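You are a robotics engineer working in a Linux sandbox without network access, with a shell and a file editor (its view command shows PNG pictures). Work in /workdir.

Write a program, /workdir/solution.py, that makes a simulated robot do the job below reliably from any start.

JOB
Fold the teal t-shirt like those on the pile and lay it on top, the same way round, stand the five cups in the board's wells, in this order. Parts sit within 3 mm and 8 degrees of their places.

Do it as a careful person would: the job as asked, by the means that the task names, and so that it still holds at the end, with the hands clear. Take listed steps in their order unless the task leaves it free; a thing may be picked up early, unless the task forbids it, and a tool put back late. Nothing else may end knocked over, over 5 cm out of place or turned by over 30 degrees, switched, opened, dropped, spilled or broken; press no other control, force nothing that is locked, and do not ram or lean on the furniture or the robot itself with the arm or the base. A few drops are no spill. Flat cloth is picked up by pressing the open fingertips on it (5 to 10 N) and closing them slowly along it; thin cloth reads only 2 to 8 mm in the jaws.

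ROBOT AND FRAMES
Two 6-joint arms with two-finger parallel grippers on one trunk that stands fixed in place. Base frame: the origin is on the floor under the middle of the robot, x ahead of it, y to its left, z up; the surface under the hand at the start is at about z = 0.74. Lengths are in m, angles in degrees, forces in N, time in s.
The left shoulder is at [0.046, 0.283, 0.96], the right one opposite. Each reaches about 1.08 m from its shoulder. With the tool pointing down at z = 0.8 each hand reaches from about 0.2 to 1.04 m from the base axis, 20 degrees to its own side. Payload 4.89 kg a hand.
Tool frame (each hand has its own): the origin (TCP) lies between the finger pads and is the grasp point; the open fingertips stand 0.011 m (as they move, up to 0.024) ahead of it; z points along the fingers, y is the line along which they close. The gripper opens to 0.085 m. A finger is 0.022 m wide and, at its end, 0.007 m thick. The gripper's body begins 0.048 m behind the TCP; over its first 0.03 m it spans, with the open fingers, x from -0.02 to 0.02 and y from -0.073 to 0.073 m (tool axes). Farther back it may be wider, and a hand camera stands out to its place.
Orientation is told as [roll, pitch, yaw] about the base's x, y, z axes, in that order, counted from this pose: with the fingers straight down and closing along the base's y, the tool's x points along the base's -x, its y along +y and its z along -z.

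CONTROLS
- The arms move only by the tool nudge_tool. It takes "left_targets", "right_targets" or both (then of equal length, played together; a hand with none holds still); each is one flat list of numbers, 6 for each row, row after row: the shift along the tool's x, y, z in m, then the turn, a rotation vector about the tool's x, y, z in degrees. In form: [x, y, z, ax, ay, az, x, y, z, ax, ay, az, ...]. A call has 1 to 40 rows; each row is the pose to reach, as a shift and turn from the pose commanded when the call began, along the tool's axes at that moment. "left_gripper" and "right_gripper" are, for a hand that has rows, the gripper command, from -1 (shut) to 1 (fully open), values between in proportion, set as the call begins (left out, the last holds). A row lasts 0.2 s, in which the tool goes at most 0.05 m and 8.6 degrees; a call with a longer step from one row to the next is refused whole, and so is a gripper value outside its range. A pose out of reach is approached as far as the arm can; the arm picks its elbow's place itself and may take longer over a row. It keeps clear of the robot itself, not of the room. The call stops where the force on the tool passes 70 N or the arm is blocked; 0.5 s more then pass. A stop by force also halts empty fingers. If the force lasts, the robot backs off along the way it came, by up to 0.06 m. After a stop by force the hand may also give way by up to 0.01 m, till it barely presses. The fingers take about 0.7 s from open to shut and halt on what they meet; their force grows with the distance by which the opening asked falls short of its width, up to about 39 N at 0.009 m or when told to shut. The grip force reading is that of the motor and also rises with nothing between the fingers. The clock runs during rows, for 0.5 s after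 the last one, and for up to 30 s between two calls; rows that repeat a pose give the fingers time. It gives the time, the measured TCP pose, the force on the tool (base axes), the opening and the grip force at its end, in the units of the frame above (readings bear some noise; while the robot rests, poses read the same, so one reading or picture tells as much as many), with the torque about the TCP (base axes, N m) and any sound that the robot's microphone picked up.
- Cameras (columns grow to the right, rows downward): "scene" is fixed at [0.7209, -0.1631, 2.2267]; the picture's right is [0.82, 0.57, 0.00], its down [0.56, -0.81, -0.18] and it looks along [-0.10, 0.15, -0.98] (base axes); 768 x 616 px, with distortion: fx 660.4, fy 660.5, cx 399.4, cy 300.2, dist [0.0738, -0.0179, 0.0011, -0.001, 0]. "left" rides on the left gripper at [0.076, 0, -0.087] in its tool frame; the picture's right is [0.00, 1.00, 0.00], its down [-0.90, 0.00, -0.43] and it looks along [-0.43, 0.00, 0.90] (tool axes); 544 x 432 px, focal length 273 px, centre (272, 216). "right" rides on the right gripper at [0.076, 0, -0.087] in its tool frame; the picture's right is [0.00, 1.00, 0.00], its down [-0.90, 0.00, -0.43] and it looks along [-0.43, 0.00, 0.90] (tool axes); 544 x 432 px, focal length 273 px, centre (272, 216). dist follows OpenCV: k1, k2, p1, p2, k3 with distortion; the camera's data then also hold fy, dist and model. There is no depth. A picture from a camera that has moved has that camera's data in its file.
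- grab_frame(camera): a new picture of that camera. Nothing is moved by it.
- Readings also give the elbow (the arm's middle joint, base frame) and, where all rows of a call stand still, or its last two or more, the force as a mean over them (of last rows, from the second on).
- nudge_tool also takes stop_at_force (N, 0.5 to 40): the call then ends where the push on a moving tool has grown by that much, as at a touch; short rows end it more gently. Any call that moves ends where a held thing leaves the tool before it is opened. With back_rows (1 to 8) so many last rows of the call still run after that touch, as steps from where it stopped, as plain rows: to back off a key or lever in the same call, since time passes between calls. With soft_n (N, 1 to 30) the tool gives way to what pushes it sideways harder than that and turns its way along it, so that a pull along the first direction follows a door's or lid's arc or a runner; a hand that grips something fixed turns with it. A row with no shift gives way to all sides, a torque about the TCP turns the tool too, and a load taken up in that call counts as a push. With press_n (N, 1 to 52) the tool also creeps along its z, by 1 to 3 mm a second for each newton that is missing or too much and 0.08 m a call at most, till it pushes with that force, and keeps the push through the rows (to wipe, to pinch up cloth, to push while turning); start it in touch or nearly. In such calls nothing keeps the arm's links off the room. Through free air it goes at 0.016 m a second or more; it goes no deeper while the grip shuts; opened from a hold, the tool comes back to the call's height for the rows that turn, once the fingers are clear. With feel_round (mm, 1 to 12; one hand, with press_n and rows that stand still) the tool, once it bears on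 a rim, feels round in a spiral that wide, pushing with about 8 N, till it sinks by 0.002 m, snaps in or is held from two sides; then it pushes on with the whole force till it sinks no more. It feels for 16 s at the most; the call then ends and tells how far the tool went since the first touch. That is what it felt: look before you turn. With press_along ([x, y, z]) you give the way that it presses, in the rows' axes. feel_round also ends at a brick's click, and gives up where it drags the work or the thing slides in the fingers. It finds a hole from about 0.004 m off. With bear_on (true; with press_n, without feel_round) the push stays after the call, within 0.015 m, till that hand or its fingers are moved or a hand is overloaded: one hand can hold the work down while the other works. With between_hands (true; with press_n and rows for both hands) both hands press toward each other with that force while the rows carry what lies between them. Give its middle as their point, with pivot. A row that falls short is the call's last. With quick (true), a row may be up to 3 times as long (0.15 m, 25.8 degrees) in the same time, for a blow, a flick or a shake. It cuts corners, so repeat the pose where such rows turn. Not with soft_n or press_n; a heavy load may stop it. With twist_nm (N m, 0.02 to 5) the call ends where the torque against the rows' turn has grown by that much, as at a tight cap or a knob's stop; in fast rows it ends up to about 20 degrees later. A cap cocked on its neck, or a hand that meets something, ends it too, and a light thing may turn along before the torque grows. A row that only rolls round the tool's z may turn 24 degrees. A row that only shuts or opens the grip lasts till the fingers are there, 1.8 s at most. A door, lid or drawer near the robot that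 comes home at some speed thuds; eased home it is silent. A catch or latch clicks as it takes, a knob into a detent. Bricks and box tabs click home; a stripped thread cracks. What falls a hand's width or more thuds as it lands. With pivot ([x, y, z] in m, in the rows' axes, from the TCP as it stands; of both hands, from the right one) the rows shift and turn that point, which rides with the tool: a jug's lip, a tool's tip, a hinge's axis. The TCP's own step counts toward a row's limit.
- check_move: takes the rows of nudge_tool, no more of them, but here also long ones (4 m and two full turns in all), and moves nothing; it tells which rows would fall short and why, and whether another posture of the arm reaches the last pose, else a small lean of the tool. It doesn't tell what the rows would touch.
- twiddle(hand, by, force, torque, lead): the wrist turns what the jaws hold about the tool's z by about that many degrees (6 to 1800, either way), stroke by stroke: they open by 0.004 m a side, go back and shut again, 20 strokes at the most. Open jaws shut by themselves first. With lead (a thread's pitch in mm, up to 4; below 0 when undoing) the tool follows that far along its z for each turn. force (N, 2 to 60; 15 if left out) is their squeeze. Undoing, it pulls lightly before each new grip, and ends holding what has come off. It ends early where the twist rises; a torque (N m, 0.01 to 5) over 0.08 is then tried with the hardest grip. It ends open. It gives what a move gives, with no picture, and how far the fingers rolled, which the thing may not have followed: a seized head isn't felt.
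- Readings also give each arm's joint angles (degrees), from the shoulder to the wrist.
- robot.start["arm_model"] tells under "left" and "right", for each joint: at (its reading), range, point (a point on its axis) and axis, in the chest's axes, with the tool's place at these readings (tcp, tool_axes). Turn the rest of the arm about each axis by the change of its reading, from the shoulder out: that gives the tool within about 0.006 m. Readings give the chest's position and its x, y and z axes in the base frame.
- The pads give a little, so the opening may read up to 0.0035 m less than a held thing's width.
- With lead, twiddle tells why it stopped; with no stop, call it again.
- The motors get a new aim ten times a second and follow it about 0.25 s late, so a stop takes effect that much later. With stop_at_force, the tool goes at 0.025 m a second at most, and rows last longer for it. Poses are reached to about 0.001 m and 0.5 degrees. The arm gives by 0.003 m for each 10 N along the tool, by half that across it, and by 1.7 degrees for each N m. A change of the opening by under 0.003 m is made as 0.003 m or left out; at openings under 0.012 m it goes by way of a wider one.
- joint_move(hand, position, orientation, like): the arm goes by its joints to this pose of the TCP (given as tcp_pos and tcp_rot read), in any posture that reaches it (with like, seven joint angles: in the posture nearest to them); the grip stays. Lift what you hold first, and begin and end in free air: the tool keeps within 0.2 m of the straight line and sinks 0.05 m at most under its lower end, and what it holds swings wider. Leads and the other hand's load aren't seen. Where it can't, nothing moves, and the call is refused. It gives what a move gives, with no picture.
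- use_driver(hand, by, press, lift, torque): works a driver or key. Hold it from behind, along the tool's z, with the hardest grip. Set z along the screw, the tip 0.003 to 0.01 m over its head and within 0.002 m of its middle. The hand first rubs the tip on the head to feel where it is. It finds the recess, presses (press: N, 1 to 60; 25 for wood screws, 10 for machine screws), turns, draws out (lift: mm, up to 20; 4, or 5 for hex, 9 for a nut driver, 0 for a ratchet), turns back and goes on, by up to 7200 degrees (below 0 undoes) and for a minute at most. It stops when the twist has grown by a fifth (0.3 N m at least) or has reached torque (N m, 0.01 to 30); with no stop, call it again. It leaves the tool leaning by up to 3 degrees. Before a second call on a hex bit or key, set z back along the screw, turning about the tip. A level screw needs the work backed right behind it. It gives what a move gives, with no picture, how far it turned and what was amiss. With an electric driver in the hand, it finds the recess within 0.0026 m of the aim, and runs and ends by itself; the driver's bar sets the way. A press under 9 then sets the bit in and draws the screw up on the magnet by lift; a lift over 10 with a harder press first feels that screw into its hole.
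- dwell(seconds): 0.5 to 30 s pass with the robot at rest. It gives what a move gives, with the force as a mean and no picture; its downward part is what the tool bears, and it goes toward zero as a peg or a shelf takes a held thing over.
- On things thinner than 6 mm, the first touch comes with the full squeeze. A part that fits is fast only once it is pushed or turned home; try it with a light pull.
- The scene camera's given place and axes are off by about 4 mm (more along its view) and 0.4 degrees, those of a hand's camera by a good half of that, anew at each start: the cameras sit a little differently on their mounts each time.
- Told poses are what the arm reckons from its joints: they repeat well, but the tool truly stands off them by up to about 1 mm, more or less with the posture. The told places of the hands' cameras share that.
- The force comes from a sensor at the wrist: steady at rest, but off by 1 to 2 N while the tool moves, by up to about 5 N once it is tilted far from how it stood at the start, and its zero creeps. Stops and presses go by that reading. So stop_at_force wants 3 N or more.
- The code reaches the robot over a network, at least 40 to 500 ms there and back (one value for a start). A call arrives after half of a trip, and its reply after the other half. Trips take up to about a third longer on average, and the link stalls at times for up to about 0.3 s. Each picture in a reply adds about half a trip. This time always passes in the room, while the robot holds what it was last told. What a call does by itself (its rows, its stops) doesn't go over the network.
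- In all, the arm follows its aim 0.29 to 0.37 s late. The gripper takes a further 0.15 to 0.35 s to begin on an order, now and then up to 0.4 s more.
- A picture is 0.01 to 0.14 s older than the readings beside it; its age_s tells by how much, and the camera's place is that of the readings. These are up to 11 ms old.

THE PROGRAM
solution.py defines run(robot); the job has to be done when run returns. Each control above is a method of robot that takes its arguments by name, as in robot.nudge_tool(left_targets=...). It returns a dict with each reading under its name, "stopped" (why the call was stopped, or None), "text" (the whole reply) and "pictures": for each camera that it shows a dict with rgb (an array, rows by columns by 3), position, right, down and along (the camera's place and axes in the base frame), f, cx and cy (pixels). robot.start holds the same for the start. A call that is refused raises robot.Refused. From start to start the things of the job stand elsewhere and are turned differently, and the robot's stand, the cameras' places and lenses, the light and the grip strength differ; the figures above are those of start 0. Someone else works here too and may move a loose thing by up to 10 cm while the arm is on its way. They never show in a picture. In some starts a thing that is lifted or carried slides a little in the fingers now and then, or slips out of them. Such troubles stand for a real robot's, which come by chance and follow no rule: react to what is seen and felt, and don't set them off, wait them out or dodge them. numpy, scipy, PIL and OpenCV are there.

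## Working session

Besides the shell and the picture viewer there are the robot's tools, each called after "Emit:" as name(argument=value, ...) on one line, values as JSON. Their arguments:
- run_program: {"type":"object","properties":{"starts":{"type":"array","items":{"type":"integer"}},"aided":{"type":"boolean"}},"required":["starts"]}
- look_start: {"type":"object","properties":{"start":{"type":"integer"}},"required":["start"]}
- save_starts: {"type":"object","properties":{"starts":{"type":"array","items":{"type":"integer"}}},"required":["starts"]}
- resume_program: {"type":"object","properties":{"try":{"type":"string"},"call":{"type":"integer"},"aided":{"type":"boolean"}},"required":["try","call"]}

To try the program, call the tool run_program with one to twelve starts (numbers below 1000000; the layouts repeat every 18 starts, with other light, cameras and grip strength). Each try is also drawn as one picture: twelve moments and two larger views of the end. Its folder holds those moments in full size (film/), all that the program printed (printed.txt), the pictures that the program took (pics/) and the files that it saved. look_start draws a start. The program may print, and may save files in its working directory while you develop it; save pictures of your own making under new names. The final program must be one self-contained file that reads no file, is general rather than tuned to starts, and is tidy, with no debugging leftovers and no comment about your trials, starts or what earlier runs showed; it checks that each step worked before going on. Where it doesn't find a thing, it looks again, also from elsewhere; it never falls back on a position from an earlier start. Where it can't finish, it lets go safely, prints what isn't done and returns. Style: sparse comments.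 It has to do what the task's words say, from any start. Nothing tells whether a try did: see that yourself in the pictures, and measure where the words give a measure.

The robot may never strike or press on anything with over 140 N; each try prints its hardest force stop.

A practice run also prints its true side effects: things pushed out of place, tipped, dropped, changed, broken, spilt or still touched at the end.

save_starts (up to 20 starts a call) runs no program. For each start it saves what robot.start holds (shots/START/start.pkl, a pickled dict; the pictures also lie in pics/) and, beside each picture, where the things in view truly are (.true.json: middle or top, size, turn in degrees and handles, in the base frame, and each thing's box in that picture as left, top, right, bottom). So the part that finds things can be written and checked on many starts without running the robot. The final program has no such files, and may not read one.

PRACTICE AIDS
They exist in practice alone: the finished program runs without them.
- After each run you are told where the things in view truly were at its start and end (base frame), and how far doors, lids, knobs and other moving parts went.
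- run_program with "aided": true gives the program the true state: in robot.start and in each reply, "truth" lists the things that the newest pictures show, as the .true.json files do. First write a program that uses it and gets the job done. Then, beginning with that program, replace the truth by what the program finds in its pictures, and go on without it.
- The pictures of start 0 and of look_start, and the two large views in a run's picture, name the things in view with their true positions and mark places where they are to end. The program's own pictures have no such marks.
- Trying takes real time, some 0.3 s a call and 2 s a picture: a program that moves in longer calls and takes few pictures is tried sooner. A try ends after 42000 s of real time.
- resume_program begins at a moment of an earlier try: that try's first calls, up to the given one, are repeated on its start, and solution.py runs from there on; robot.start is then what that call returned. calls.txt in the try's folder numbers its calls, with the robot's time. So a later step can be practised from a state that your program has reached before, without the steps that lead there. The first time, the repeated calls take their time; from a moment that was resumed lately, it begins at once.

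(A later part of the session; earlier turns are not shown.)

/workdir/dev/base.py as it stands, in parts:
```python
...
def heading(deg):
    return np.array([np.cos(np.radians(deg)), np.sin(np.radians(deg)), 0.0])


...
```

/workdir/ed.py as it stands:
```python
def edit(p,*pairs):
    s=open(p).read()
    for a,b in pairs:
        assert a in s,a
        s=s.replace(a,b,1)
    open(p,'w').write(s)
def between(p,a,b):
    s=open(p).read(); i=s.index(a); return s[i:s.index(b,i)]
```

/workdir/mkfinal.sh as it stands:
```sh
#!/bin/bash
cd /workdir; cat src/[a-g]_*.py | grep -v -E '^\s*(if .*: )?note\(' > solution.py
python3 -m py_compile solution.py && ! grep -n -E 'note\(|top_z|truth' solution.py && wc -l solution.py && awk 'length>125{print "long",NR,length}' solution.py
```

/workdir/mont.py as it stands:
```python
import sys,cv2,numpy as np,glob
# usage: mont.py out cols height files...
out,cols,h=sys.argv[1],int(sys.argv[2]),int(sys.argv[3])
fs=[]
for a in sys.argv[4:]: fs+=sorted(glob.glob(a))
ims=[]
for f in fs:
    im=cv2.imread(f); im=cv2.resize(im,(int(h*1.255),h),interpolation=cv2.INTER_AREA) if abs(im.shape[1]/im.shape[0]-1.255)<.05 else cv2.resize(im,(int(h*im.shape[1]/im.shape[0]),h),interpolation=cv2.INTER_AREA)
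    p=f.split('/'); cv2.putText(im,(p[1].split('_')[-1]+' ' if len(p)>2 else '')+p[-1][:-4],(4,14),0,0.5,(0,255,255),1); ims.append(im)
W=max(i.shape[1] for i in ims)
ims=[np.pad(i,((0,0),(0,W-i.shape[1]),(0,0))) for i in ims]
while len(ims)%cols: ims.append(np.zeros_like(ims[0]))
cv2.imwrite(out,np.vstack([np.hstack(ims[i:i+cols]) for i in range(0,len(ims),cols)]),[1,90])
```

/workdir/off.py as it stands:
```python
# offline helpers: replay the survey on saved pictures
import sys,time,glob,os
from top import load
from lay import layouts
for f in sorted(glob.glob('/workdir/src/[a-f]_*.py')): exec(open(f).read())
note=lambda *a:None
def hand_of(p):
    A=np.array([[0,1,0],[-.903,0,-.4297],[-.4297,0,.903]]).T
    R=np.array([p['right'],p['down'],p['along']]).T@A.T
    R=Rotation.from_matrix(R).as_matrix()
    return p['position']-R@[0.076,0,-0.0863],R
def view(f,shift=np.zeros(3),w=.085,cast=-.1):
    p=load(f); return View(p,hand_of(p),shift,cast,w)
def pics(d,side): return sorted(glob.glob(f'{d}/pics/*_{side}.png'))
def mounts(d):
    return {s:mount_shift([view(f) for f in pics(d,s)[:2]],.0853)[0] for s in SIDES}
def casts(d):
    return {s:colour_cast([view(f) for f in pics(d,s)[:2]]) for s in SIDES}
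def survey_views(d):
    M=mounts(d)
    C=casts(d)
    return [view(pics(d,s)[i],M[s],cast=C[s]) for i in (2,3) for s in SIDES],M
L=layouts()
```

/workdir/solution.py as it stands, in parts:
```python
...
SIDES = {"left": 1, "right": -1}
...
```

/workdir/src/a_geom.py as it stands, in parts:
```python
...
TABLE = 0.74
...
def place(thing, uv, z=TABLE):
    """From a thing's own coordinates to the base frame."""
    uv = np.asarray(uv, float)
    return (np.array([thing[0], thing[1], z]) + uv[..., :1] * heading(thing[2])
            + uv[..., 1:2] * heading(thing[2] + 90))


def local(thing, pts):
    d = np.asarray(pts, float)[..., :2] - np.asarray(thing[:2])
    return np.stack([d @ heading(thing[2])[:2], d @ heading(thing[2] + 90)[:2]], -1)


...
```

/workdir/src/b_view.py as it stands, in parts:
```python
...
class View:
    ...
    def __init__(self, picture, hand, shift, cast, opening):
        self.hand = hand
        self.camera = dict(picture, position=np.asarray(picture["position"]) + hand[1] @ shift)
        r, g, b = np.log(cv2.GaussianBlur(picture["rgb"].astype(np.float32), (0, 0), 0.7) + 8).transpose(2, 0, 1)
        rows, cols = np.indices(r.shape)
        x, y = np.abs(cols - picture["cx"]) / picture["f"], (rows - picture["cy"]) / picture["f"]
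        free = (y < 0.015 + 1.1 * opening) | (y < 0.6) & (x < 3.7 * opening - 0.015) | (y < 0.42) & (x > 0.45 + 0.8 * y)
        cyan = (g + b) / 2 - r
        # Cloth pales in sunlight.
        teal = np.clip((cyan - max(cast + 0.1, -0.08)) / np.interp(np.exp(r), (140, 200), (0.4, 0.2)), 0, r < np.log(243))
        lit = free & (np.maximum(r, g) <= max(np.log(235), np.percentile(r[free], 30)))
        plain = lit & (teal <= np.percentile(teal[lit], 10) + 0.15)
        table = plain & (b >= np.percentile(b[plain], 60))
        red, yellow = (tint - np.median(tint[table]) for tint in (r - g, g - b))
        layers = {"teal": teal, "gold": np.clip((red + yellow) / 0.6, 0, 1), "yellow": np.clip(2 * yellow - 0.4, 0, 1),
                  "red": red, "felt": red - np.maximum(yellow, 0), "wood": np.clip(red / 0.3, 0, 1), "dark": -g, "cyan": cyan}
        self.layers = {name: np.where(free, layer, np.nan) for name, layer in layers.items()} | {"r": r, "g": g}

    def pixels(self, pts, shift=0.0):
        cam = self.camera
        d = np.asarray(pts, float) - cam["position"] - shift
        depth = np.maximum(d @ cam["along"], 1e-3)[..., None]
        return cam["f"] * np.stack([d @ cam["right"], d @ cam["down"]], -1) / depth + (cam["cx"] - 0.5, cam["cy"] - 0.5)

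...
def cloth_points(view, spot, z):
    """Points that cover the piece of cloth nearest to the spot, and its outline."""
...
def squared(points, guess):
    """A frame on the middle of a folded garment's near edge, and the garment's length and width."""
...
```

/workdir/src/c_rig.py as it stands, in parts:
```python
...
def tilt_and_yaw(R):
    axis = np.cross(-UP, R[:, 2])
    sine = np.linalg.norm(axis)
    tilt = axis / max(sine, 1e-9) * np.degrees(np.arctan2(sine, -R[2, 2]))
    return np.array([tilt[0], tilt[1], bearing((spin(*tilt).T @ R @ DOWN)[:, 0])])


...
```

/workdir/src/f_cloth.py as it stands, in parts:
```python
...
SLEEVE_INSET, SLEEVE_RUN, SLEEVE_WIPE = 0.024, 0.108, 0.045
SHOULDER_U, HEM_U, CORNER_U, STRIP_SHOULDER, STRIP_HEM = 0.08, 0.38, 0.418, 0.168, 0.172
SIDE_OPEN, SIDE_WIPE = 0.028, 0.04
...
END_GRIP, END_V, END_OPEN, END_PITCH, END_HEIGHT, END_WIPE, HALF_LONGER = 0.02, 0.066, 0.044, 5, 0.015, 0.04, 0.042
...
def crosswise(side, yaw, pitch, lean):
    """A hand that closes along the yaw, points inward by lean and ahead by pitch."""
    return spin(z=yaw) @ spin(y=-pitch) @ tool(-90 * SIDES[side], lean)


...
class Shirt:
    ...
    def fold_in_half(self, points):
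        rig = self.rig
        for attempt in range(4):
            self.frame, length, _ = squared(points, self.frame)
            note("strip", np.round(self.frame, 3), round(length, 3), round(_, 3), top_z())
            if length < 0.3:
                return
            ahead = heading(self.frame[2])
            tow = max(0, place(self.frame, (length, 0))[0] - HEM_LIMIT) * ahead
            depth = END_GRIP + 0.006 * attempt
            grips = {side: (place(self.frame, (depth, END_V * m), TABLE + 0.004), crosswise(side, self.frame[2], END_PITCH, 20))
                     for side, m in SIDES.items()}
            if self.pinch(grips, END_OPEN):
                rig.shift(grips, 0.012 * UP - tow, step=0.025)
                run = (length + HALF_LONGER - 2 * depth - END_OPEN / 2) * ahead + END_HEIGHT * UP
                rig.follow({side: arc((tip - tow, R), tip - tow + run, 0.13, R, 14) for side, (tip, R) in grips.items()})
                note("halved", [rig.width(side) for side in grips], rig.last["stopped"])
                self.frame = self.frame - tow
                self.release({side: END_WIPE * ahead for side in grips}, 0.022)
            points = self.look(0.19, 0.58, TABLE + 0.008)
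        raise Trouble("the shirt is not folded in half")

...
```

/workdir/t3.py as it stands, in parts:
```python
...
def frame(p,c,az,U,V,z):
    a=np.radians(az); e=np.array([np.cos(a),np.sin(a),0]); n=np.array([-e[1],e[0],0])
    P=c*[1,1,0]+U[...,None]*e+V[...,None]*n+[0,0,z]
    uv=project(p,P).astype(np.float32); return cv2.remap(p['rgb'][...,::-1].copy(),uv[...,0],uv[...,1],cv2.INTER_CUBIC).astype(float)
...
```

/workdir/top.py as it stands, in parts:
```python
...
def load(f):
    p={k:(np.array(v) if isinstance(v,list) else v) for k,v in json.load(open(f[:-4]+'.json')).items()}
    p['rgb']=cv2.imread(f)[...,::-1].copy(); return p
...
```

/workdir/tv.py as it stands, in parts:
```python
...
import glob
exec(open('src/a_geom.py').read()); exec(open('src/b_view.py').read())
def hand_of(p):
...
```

```bash
cd /workdir && cat wst.py; for n in 049 052; do grep -h "^HEM_SHORT" runs/${n}_*/solution.py | head -1; python3 wst.py $n; done
```

```text
import sys,glob,re,numpy as np,ast
for g in sys.argv[1:]:
    R=[]
    for d in sorted(glob.glob(f'runs/{g}*')):
        W=[(int(l.split()[1]),ast.literal_eval(l[l.index('[['):l.index(']]')+2])) for l in open(d+'/notes.txt') if l.startswith('w ')]
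        a=[w for m,w in W if m==1]; b=[w for m,w in W if m==-1]
        if len(a)!=2 or len(b)!=2: print(d,'retries',len(a),len(b)); continue
        R.append([a[0][0][0],a[1][0][0]-a[1][0][1],b[1][0][0]-b[0][0][1],b[1][0][0],a[1][1][0]-a[1][1][1],b[1][1][0]-b[0][1][1],b[1][1][0]])
    R=np.array(R)*1000; print(g,len(R),'w0 sh1 sh2 shW hem1 hem2 hemW',R.mean(0).round(1),R.std(0).round(1))
    if len(sys.argv)==2: print(R.round())
049 8 w0 sh1 sh2 shW hem1 hem2 hemW [316.5  13.4  10.9 169.4   1.8  -8.5 163.5] [9.5 5.2 7.7 6.7 3.2 5.9 5.9]
[[316.   8.  14. 172.   2.   2. 174.]
 [302.  22.  -5. 157.   1. -13. 159.]
 [306.  15.  17. 175.   2.  -6. 166.]
 [318.   9.   9. 167.  -2.  -3. 169.]
 [328.  15.  13. 171.   9. -10. 162.]
 [312.  17.  19. 177.   3. -10. 162.]
 [332.   5.   3. 161.  -2.  -9. 163.]
 [318.  16.  17. 175.   1. -19. 153.]]
HEM_SHORT, SHOULDER_SHORT, FLAP_HEIGHT, SHOULDER_HEIGHT = 0.066, 0.044, 0.012, 0.019
runs/052_start1061 retries 0 0
052 9 w0 sh1 sh2 shW hem1 hem2 hemW [325.6  -9.2  -3.9 162.7  -6.8  -2.7 168.4] [9.3 8.7 5.1 3.7 8.1 8.2 6.9]
[[314. -23.   5. 167. -15.  -1. 170.]
 [324.  -8.  -6. 162. -10.  -2. 170.]
 [340.  -5.  -2. 166.  -3.   8. 180.]
 [318. -23.   1. 162. -21.  13. 178.]
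 [340.  -1. -11. 157.  -1. -16. 156.]
 [320.  -5.  -4. 164.  -4.  -5. 167.]
 [316. -16. -10. 158.  -8.  -9. 163.]
 [332.  -3.  -8. 160.   9.  -6. 166.]
 [326.   1.   0. 168.  -8.  -6. 166.]]
```

```bash
cd /workdir && grep -h -n "SHORT" runs/049_start1010/solution.py | head -3; python3 - <<'E'
from ed import edit
edit('src/f_cloth.py',("= 0.066, 0.044, 0.012, 0.019","= 0.066, 0.05, 0.012, 0.019"))
E
./mkfinal.sh && cp solution.py keep/final_d.py && rm -rf keep/src_d && cp -r src keep/src_d; python3 -c "print([(n,n%18) for n in range(370,400)])"
```

```text
948:SIDE_OPEN, SIDE_SHORT, SIDE_WIPE = 0.028, 0.066, 0.04
1118:            return self.swing(m, (u, v - 0.017), 2 * (v - crease) - SIDE_SHORT, height, tilts)
1304 solution.py
long 107 126
long 1203 128
[(370, 10), (371, 11), (372, 12), (373, 13), (374, 14), (375, 15), (376, 16), (377, 17), (378, 0), (379, 1), (380, 2), (381, 3), (382, 4), (383, 5), (384, 6), (385, 7), (386, 8), (387, 9), (388, 10), (389, 11), (390, 12), (391, 13), (392, 14), (393, 15), (394, 16), (395, 17), (396, 0), (397, 1), (398, 2), (399, 3)]
```

Emit:
run_program(starts=[1061,9025,367,9029], aided=true)

```text
start 1061: the program ran to its end; ended at 546 s after 331 calls; force stops 0; side effects: none; picture: runs/053_start1061/film.png
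truly, at the start (base frame, m): teal t-shirt middle [0.679, -0.026, 0.742], its own corners (two of the hem, then the upper outer ends) [[0.911, 0.139, 0.742], [0.91, -0.194, 0.742], [0.563, -0.278, 0.743], [0.565, 0.227, 0.743]], the middle of its top edge [0.476, -0.025, 0.742], 100% lying open; prize board middle [0.585, 0.278, 0.75], turned -83.0 degrees; prize cup middle [0.613, -0.532, 0.771], turned 125.0 degrees; prize cup middle [0.616, -0.341, 0.771], turned 124.0 degrees; prize cup middle [0.515, -0.282, 0.771], turned -70.0 degrees; prize cup middle [0.482, -0.542, 0.771], turned -41.0 degrees; prize cup middle [0.507, -0.446, 0.771], turned -126.0 degrees; folded teal t-shirt middle [0.81, -0.391, 0.771], turned -81.0 degrees; folded teal t-shirt middle [0.805, -0.398, 0.75], turned -84.0 degrees
truly, at the end (base frame, m): teal t-shirt middle [0.798, -0.388, 0.796], its own corners (two of the hem, then the upper outer ends) [[0.841, -0.318, 0.804], [0.855, -0.373, 0.797], [0.849, -0.432, 0.806], [0.834, -0.378, 0.799]], the middle of its top edge [0.908, -0.37, 0.783], 28% lying open; prize board middle [0.586, 0.278, 0.75], turned -83.0 degrees; prize cup middle [0.483, 0.264, 0.785], turned 98.0 degrees; prize cup middle [0.587, 0.279, 0.785], turned 97.0 degrees; prize cup middle [0.69, 0.29, 0.785], turned -83.0 degrees; prize cup middle [0.534, 0.271, 0.785], turned 7.0 degrees; prize cup middle [0.637, 0.285, 0.785], turned -174.0 degrees; folded teal t-shirt middle [0.81, -0.385, 0.771], turned -80.0 degrees; folded teal t-shirt middle [0.805, -0.388, 0.75], turned -82.0 degrees

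start 9025: the program ran to its end; ended at 597 s after 378 calls; force stops 0; side effects: none; picture: runs/053_start9025/film.png
truly, at the start (base frame, m): teal t-shirt middle [0.834, 0.1, 0.742], its own corners (two of the hem, then the upper outer ends) [[1.066, 0.266, 0.742], [1.065, -0.067, 0.742], [0.719, -0.153, 0.743], [0.719, 0.352, 0.743]], the middle of its top edge [0.631, 0.1, 0.742], 100% lying open; prize board middle [0.853, 0.529, 0.75], turned 69.0 degrees; prize cup middle [0.701, -0.217, 0.771], turned -168.0 degrees; prize cup middle [0.623, -0.328, 0.771], turned -61.0 degrees; prize cup middle [0.726, -0.307, 0.771], turned -147.0 degrees; prize cup middle [0.68, -0.151, 0.771], turned 133.0 degrees; prize cup middle [0.646, -0.216, 0.771], turned -173.0 degrees
truly, at the end (base frame, m): teal t-shirt middle [0.903, -0.235, 0.794], its own corners (two of the hem, then the upper outer ends) [[0.985, -0.205, 0.793], [0.982, -0.283, 0.792], [0.966, -0.275, 0.804], [0.948, -0.203, 0.805]], the middle of its top edge [1.011, -0.253, 0.783], 30% lying open; prize board middle [0.853, 0.529, 0.75], turned 69.0 degrees; prize cup middle [0.901, 0.511, 0.785], turned 159.0 degrees; prize cup middle [0.804, 0.548, 0.785], turned -110.0 degrees; prize cup middle [0.756, 0.566, 0.785], turned 69.0 degrees; prize cup middle [0.852, 0.529, 0.785], turned 69.0 degrees; prize cup middle [0.949, 0.491, 0.785], turned 69.0 degrees

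start 367: the program ran to its end; ended at 584 s after 329 calls; force stops 0; side effects: none; picture: runs/053_start367/film.png
truly, at the start (base frame, m): teal t-shirt middle [0.834, 0.1, 0.742], its own corners (two of the hem, then the upper outer ends) [[1.066, 0.266, 0.742], [1.065, -0.067, 0.742], [0.719, -0.153, 0.743], [0.719, 0.352, 0.743]], the middle of its top edge [0.631, 0.1, 0.742], 100% lying open; prize board middle [0.853, 0.529, 0.75], turned 69.0 degrees; prize cup middle [0.701, -0.217, 0.771], turned -168.0 degrees; prize cup middle [0.623, -0.328, 0.771], turned -61.0 degrees; prize cup middle [0.726, -0.307, 0.771], turned -147.0 degrees; prize cup middle [0.68, -0.151, 0.771], turned 133.0 degrees; prize cup middle [0.646, -0.216, 0.771], turned -173.0 degrees
truly, at the end (base frame, m): teal t-shirt middle [0.914, -0.234, 0.794], its own corners (two of the hem, then the upper outer ends) [[0.985, -0.221, 0.797], [0.989, -0.274, 0.788], [0.971, -0.221, 0.795], [0.982, -0.18, 0.804]], the middle of its top edge [1.026, -0.23, 0.783], 31% lying open; prize board middle [0.852, 0.529, 0.75], turned 69.0 degrees; prize cup middle [0.901, 0.51, 0.785], turned 159.0 degrees; prize cup middle [0.852, 0.529, 0.785], turned -111.0 degrees; prize cup middle [0.755, 0.566, 0.785], turned 159.0 degrees; prize cup middle [0.803, 0.548, 0.785], turned 159.0 degrees; prize cup middle [0.948, 0.492, 0.785], turned 159.0 degrees

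start 9029: the program ran to its end; ended at 483 s after 275 calls; force stops 0; side effects: none; picture: runs/053_start9029/film.png
truly, at the start (base frame, m): teal t-shirt middle [0.784, 0.15, 0.742], its own corners (two of the hem, then the upper outer ends) [[1.016, 0.316, 0.742], [1.015, -0.017, 0.742], [0.669, -0.103, 0.743], [0.669, 0.402, 0.743]], the middle of its top edge [0.581, 0.15, 0.742], 100% lying open; prize board middle [0.865, 0.461, 0.75], turned -93.0 degrees; prize cup middle [0.612, -0.347, 0.771], turned 14.0 degrees; prize cup middle [0.659, -0.251, 0.771], turned 86.0 degrees; prize cup middle [0.623, -0.085, 0.771], turned -12.0 degrees; prize cup middle [0.671, -0.383, 0.771], turned -135.0 degrees; prize cup middle [0.568, -0.124, 0.771], turned -5.0 degrees; folded teal t-shirt middle [0.823, -0.224, 0.771], turned -90.0 degrees; folded teal t-shirt middle [0.818, -0.23, 0.75], turned -93.0 degrees
truly, at the end (base frame, m): teal t-shirt middle [0.809, -0.229, 0.796], its own corners (two of the hem, then the upper outer ends) [[0.884, -0.217, 0.788], [0.873, -0.265, 0.791], [0.884, -0.234, 0.808], [0.887, -0.194, 0.81]], the middle of its top edge [0.917, -0.25, 0.783], 28% lying open; prize board middle [0.865, 0.461, 0.75], turned -93.0 degrees; prize cup middle [0.814, 0.464, 0.785], turned -3.0 degrees; prize cup middle [0.864, 0.462, 0.785], turned 87.0 degrees; prize cup middle [0.917, 0.458, 0.785], turned -3.0 degrees; prize cup middle [0.762, 0.466, 0.785], turned -93.0 degrees; prize cup middle [0.968, 0.456, 0.785], turned -3.0 degrees
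```

```bash
cd /workdir && cat runs/053_*/printed.txt; cat endv.py; python3 endv.py runs/053_*
```

```text
# usage: endv.py dirs...  -> v/end.jpg : last right-camera view of the pile, rectified, plus the end crop of the scene film
import sys
from off import *
ims=[]
for d in sys.argv[1:]:
    n=int(d.split('start')[1]); l=L[n%18]; pile=np.array([*l['pile'][:2],l['pile_az']])
    best=None
    for f in pics(d,'right')[::-1]:
        p=load(f); a=p['along']-0.257*p['down']; c=p['position']+a*(0.74-p['position'][2])/a[2]
        yaw=tilt_and_yaw(hand_of(p)[1])[2]
        if apart(c,pile)<0.1 and abs(np.linalg.norm(c-p['position'])-.4)<.04 and abs(wrap(yaw-pile[2]))<25: best=f;break
    if best is None: print('none',d); continue
    v=view(best); p=load(best)
    us=np.arange(.16,-.16,-.001); vs=np.arange(.14,-.14,-.001)
    uv=np.stack(np.meshgrid(us,vs,indexing='ij'),-1)
    px=v.pixels(place(pile,uv,0.80)).astype(np.float32)
    im=cv2.remap(p['rgb'][...,::-1].copy(),px[...,0],px[...,1],cv2.INTER_LINEAR)
    cv2.rectangle(im,(140-95,160-115),(140+95,160+115),(0,255,255),1)
    cv2.putText(im,f"{n} {os.path.basename(best)[:3]}",(3,14),0,.5,(0,0,255),1)
    ims.append(im)
while len(ims)%5 and len(ims)%4 and len(ims)%6: ims.append(np.zeros_like(ims[0]))
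c=5 if len(ims)%5==0 else 4 if len(ims)%4==0 else 6
cv2.imwrite('v/end.jpg',np.vstack([np.hstack(ims[i:i+c]) for i in range(0,len(ims),c)]),[1,92])
```

View /workdir/v/end.jpg

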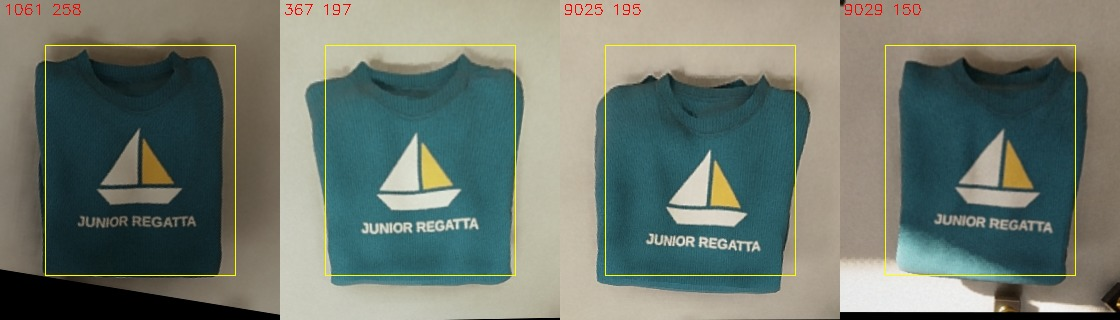

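```bash
cd /workdir; ls runs/053_start367/pics | wc -l; cat rep6.py; cat t24.py; sed -n 1,5p runs/053_start367/calls.txt | cut -c1-200
```

```text
124
# usage: rep6.py dirs... -> v/m.jpg : strip's neck end with the half-fold grips drawn, and the package
from off import *
from top import topview
cells=[]; H=210
for d in sys.argv[1:]:
    P=[(f,load(f)) for f in pics(d,'left')]
    def aim(p):
        a=p['along']-0.257*p['down']; return p['position']+a*(0.75-p['position'][2])/a[2]
    big=[(f,p) for f,p in P if p['position'][2]>1.0 and int(f.split('/')[-1][:3])>11 and np.linalg.norm(aim(p)-p['position'])>.555][-2:]
    sh=mount_shift([view(f) for f in pics(d,'left')[:2]],.0853)[0]
    v=view(big[0][0],sh); c=aim(big[0][1])
    try: fr,l,w=squared(cloth_points(v,c,TABLE+.004)[0],(c[0]-.19,c[1],0))
    except Exception: continue
    def rect(v,p,us,vs,z):
        px=v.pixels(place(fr,np.stack(np.meshgrid(us,vs,indexing='ij'),-1),z)).astype(np.float32)
        im=cv2.remap(p['rgb'][...,::-1].copy(),px[...,0],px[...,1],cv2.INTER_CUBIC)
        g=im.astype(float); m=(g[...,1]>g[...,2]*1.3); return np.clip(g*125/np.median(g[...,1][m]),0,255).astype(np.uint8)
    a=rect(v,big[0][1],np.arange(.17,-.04,-.001)[:H],np.arange(.11,-.11,-.001),.745)
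    for m in (1,-1):
        for e in (-1,1):
            u=END_GRIP+e*END_OPEN/2; cv2.line(a,(int(110-1000*m*END_V-11),int(170-1000*u)),(int(110-1000*m*END_V+11),int(170-1000*u)),(0,0,255),1)
    b=rect(view(big[1][0],sh),big[1][1],np.linspace(.96-fr[0],.66-fr[0],H),np.linspace(.125,-.125,175),.755)
    row=np.hstack([a,b]); cv2.putText(row,d.split('/')[-1],(10,14),0,.5,(255,0,0),1); cells.append(row)
while len(cells)%4: cells.append(cells[0]*0)
cv2.imwrite('v/m.jpg',np.vstack([np.hstack(cells[i:i+4]) for i in range(0,len(cells),4)]),[1,88])
from off import *
import subprocess
d=sys.argv[1]; t0,t1=map(float,sys.argv[2:4])
T=[float(l.split()[1]) for l in open(d+'/calls.txt') if 'grab' in l]
fs=sorted(glob.glob(d+'/pics/*.png'))[3:]; keep=[]
for f,t in zip(fs,T):
    if t0<=t<=t1 and (len(sys.argv)<5 or sys.argv[4] in f):
        h=hand_of(load(f)); print(f.split('/')[-1][:5],round(t),np.round(h[0],3),np.round(tilt_and_yaw(h[1]))); keep.append(f)
subprocess.run(['python3','mont.py','v/m.jpg','4','270']+keep)
1 1.7 s nudge_tool
2 1.8 s grab_frame
3 3.0 s grab_frame
4 4.9 s nudge_tool
5 5.1 s grab_frame
```

```bash
cd /workdir && cat > rep7.py <<'E'
# usage: rep7.py dirs... -> v/m.jpg : strip, package, on the pile (same scale) + widths
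from off import *
cells=[]; S=.0013
def bright(im):
    g=im.astype(float); m=(g[...,1]>g[...,2]*1.2); return np.clip(g*125/np.median(g[...,1][m]),0,255).astype(np.uint8)
for d in sys.argv[1:]:
    P=[(f,load(f)) for f in pics(d,'left')]; M=mounts(d); C=casts(d)
    def aim(p):
        a=p['along']-0.257*p['down']; return p['position']+a*(0.75-p['position'][2])/a[2]
    num=lambda f:int(f.split('/')[-1][:3])
    ON=lambda p:abs(aim(p)[1]-L[int(d.split('start')[1])%18]['neck'][1]-.04)<.1
    big=[(f,p) for f,p in P if p['position'][2]>1.0 and num(f)>11 and .6>np.linalg.norm(aim(p)-p['position'])>.555 and ON(p)][-2:]
    def rect(v,p,fr,us,vs,z):
        px=v.pixels(place(fr,np.stack(np.meshgrid(us,vs,indexing='ij'),-1),z)).astype(np.float32)
        return bright(cv2.remap(p['rgb'][...,::-1].copy(),px[...,0],px[...,1],cv2.INTER_CUBIC))
    def widths(pts,fr,us): 
        uv=local(fr,pts); return [int(1000*np.ptp(uv[abs(uv[:,0]-u)<.01,1])) for u in us]
    try:
        f,p=big[0]; v=view(f,M['left'],cast=C['left']); c=aim(p); pts=cloth_points(v,c,TABLE+.004)[0]; pts=pts[abs(pts[:,1]-c[1])<.13]
        fr,l,w=squared(pts,(c[0]-.19,c[1],0)); US=np.arange(.28,-.03,-S); VS=np.arange(.125,-.125,-S)
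        a=rect(v,p,fr,US[::-1],VS,.745); w1=widths(pts,fr,(.03,.09,.2))
        f,p=[(f,p) for f,p in P if num(f)>num(big[1][0]) and .37<np.linalg.norm(aim(p)-p['position'])<.41][0]
        v=view(f,M['left'],cast=C['left']); c=aim(p); pts=cloth_points(v,c+(.05,0,0),TABLE+.012)[0]; pts=pts[abs(pts[:,1]-c[1])<.115]
        fr,l,w=squared(pts,(c[0]-.05,c[1],0)); b=rect(v,p,fr,US,VS,.752); w2=widths(pts,fr,(.19,.12,.03))
        g=[g for g in pics(d,'right') if num(g)>num(f) and load(g)['position'][2]>1.02][0]; p=load(g); v=view(g,M['right'],cast=C['right']); c=aim(p)
        pts=cloth_points(v,c,.79)[0]; yaw=tilt_and_yaw(hand_of(p)[1])[2]; fr,l,w=squared(pts,(*(c-.11*heading(yaw))[:2],yaw)); e=rect(v,p,fr,US,VS,.79); w3=widths(pts,fr,(.19,.12,.03))
    except Exception as x: print(d,'fail',x); continue
    print(d.split('/')[-1],int(d.split('start')[1])%18,w1,w2,w3,int(1000*w))
    row=np.hstack([a,b,e]); cv2.putText(row,d.split('/')[-1],(10,14),0,.5,(255,0,0),1); cells.append(row)
while len(cells)%3: cells.append(cells[0]*0)
cv2.imwrite('v/m.jpg',np.vstack([np.hstack(cells[i:i+3]) for i in range(0,len(cells),3)]),[1,88])
E
python3 rep7.py runs/053_* runs/052_*
```

```text
053_start1061 17 [164, 168, 176] [154, 168, 182] [189, 185, 182] 189
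053_start367 7 [172, 174, 180] [162, 178, 182] [218, 201, 185] 218
053_start9025 7 [178, 179, 176] [172, 182, 190] [216, 206, 192] 219
053_start9029 11 [166, 168, 170] [153, 176, 176] [190, 185, 173] 192
052_start1044 0 [166, 167, 174] [150, 174, 177] [201, 187, 175] 202
052_start1045 1 [154, 160, 170] [140, 180, 182] [194, 187, 180] 195
052_start1047 3 [160, 167, 176] [148, 182, 179] [200, 202, 180] 212
052_start1048 4 [158, 162, 176] [148, 184, 188] [208, 202, 186] 208
052_start1049 5 [150, 156, 162] [131, 167, 167] [194, 183, 166] 199
052_start1051 7 [154, 164, 170] [143, 178, 177] [183, 191, 175] 197
052_start1055 11 [150, 157, 169] [140, 187, 180] [184, 190, 178] 193
052_start1057 13 [152, 159, 165] [130, 188, 182] [182, 182, 176] 186
052_start1060 16 [162, 166, 174] [149, 176, 180] [202, 190, 183] 204
runs/052_start1061 fail list index out of range
```

View /workdir/v/m.jpg

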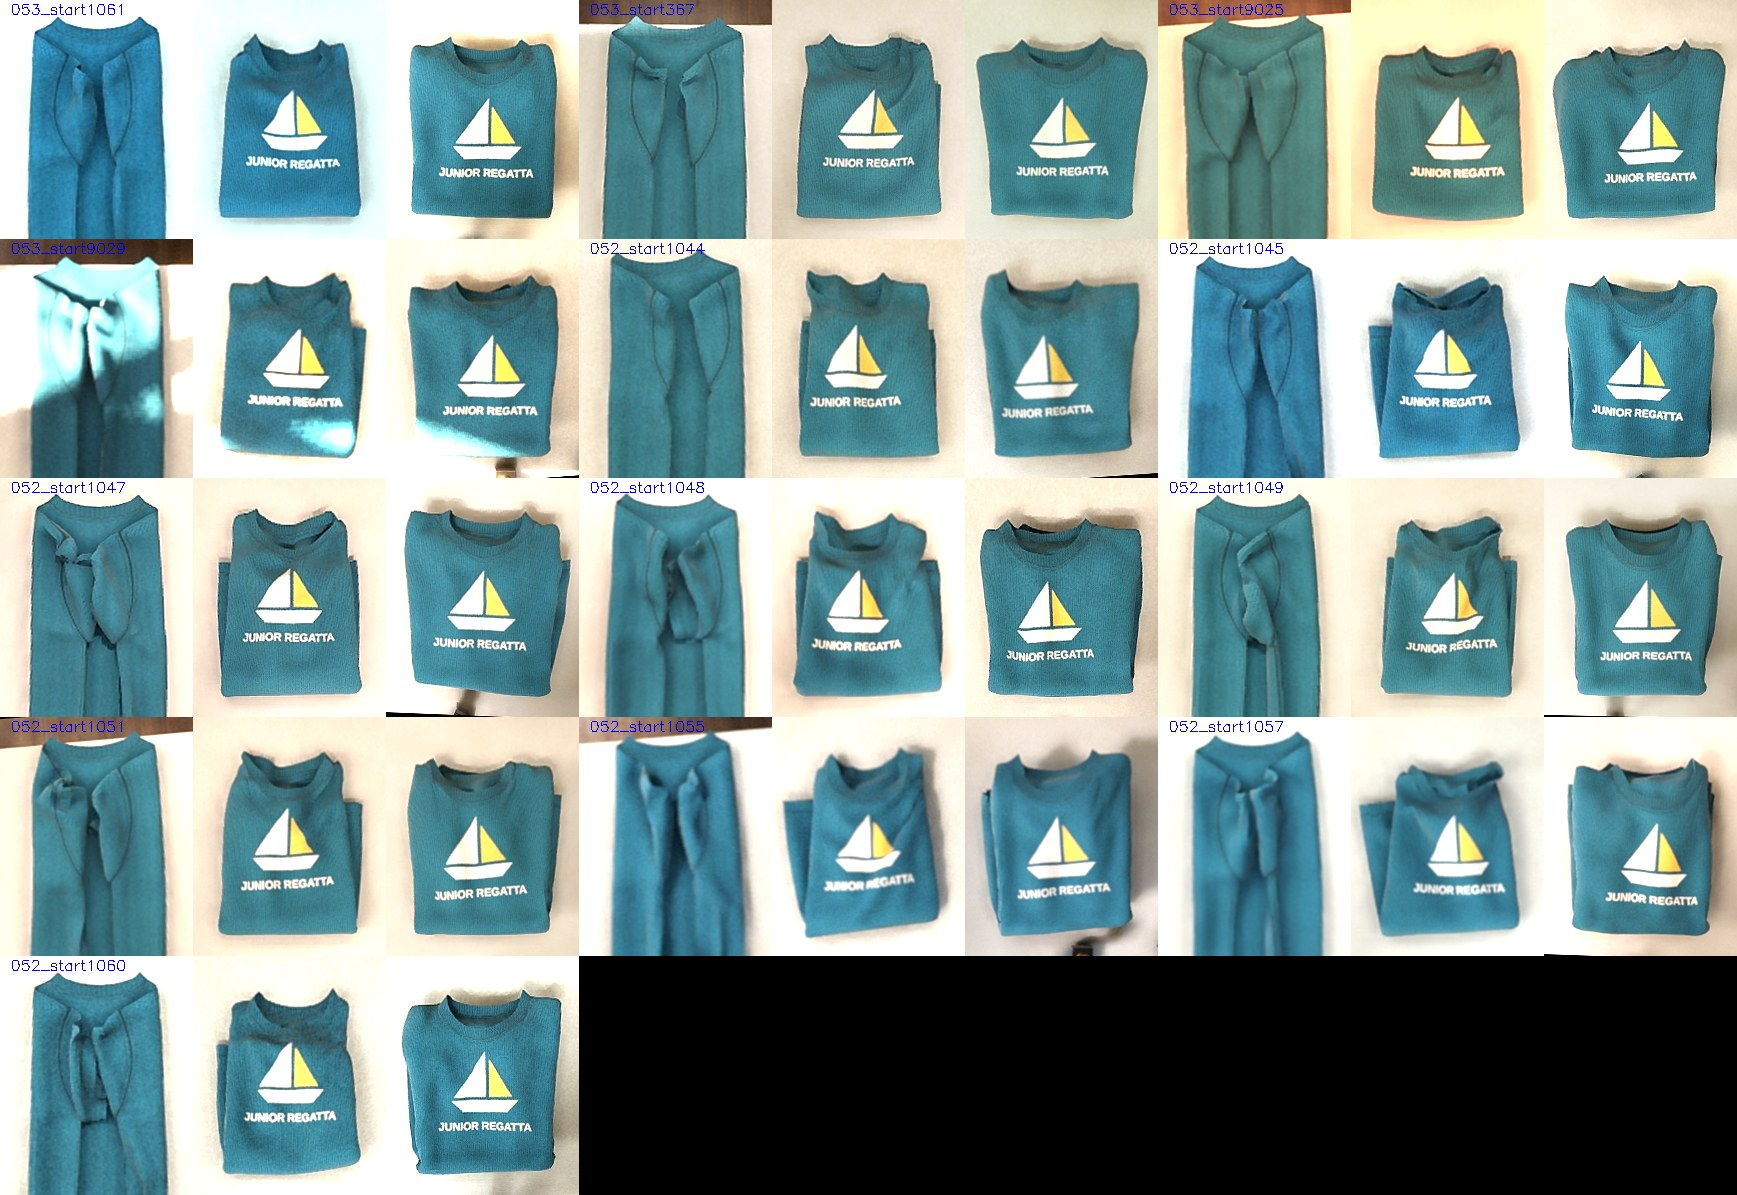

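```bash
cd /workdir && python3 - <<'E'
from ed import edit
edit('src/f_cloth.py',("0.08, 0.38, 0.418, 0.168, 0.172","0.08, 0.38, 0.418, 0.159, 0.17"),
("""            grips = {side: (place(self.frame, (depth, END_V * m), TABLE + 0.004), crosswise(side, self.frame[2], END_PITCH, 20))
                     for side, m in SIDES.items()}
""","""            grips = {side: (place(self.frame, (depth, END_V * m), TABLE + 0.004),
                            crosswise(side, self.frame[2], END_PITCH, 20)) for side, m in SIDES.items()}
"""),
("SHOULDER_U, HEM_U, CORNER_U,","# The strip is folded narrower than the pile, as it widens while it hangs from the hands.\nSHOULDER_U, HEM_U, CORNER_U,"))
edit('src/b_view.py',('''        layers = {"teal": teal, "gold": np.clip((red + yellow) / 0.6, 0, 1), "yellow": np.clip(2 * yellow - 0.4, 0, 1),
                  "red": red, "felt": red - np.maximum(yellow, 0), "wood": np.clip(red / 0.3, 0, 1), "dark": -g, "cyan": cyan}''',
'''        layers = {"cyan": cyan, "teal": teal, "red": red, "dark": -g, "felt": red - np.maximum(yellow, 0),
                  "gold": np.clip((red + yellow) / 0.6, 0, 1), "yellow": np.clip(2 * yellow - 0.4, 0, 1),
                  "wood": np.clip(red / 0.3, 0, 1)}'''))
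E
./mkfinal.sh && cp solution.py keep/final_d.py && rm -rf keep/src_d && cp -r src keep/src_d
```

```text
1306 solution.py
```

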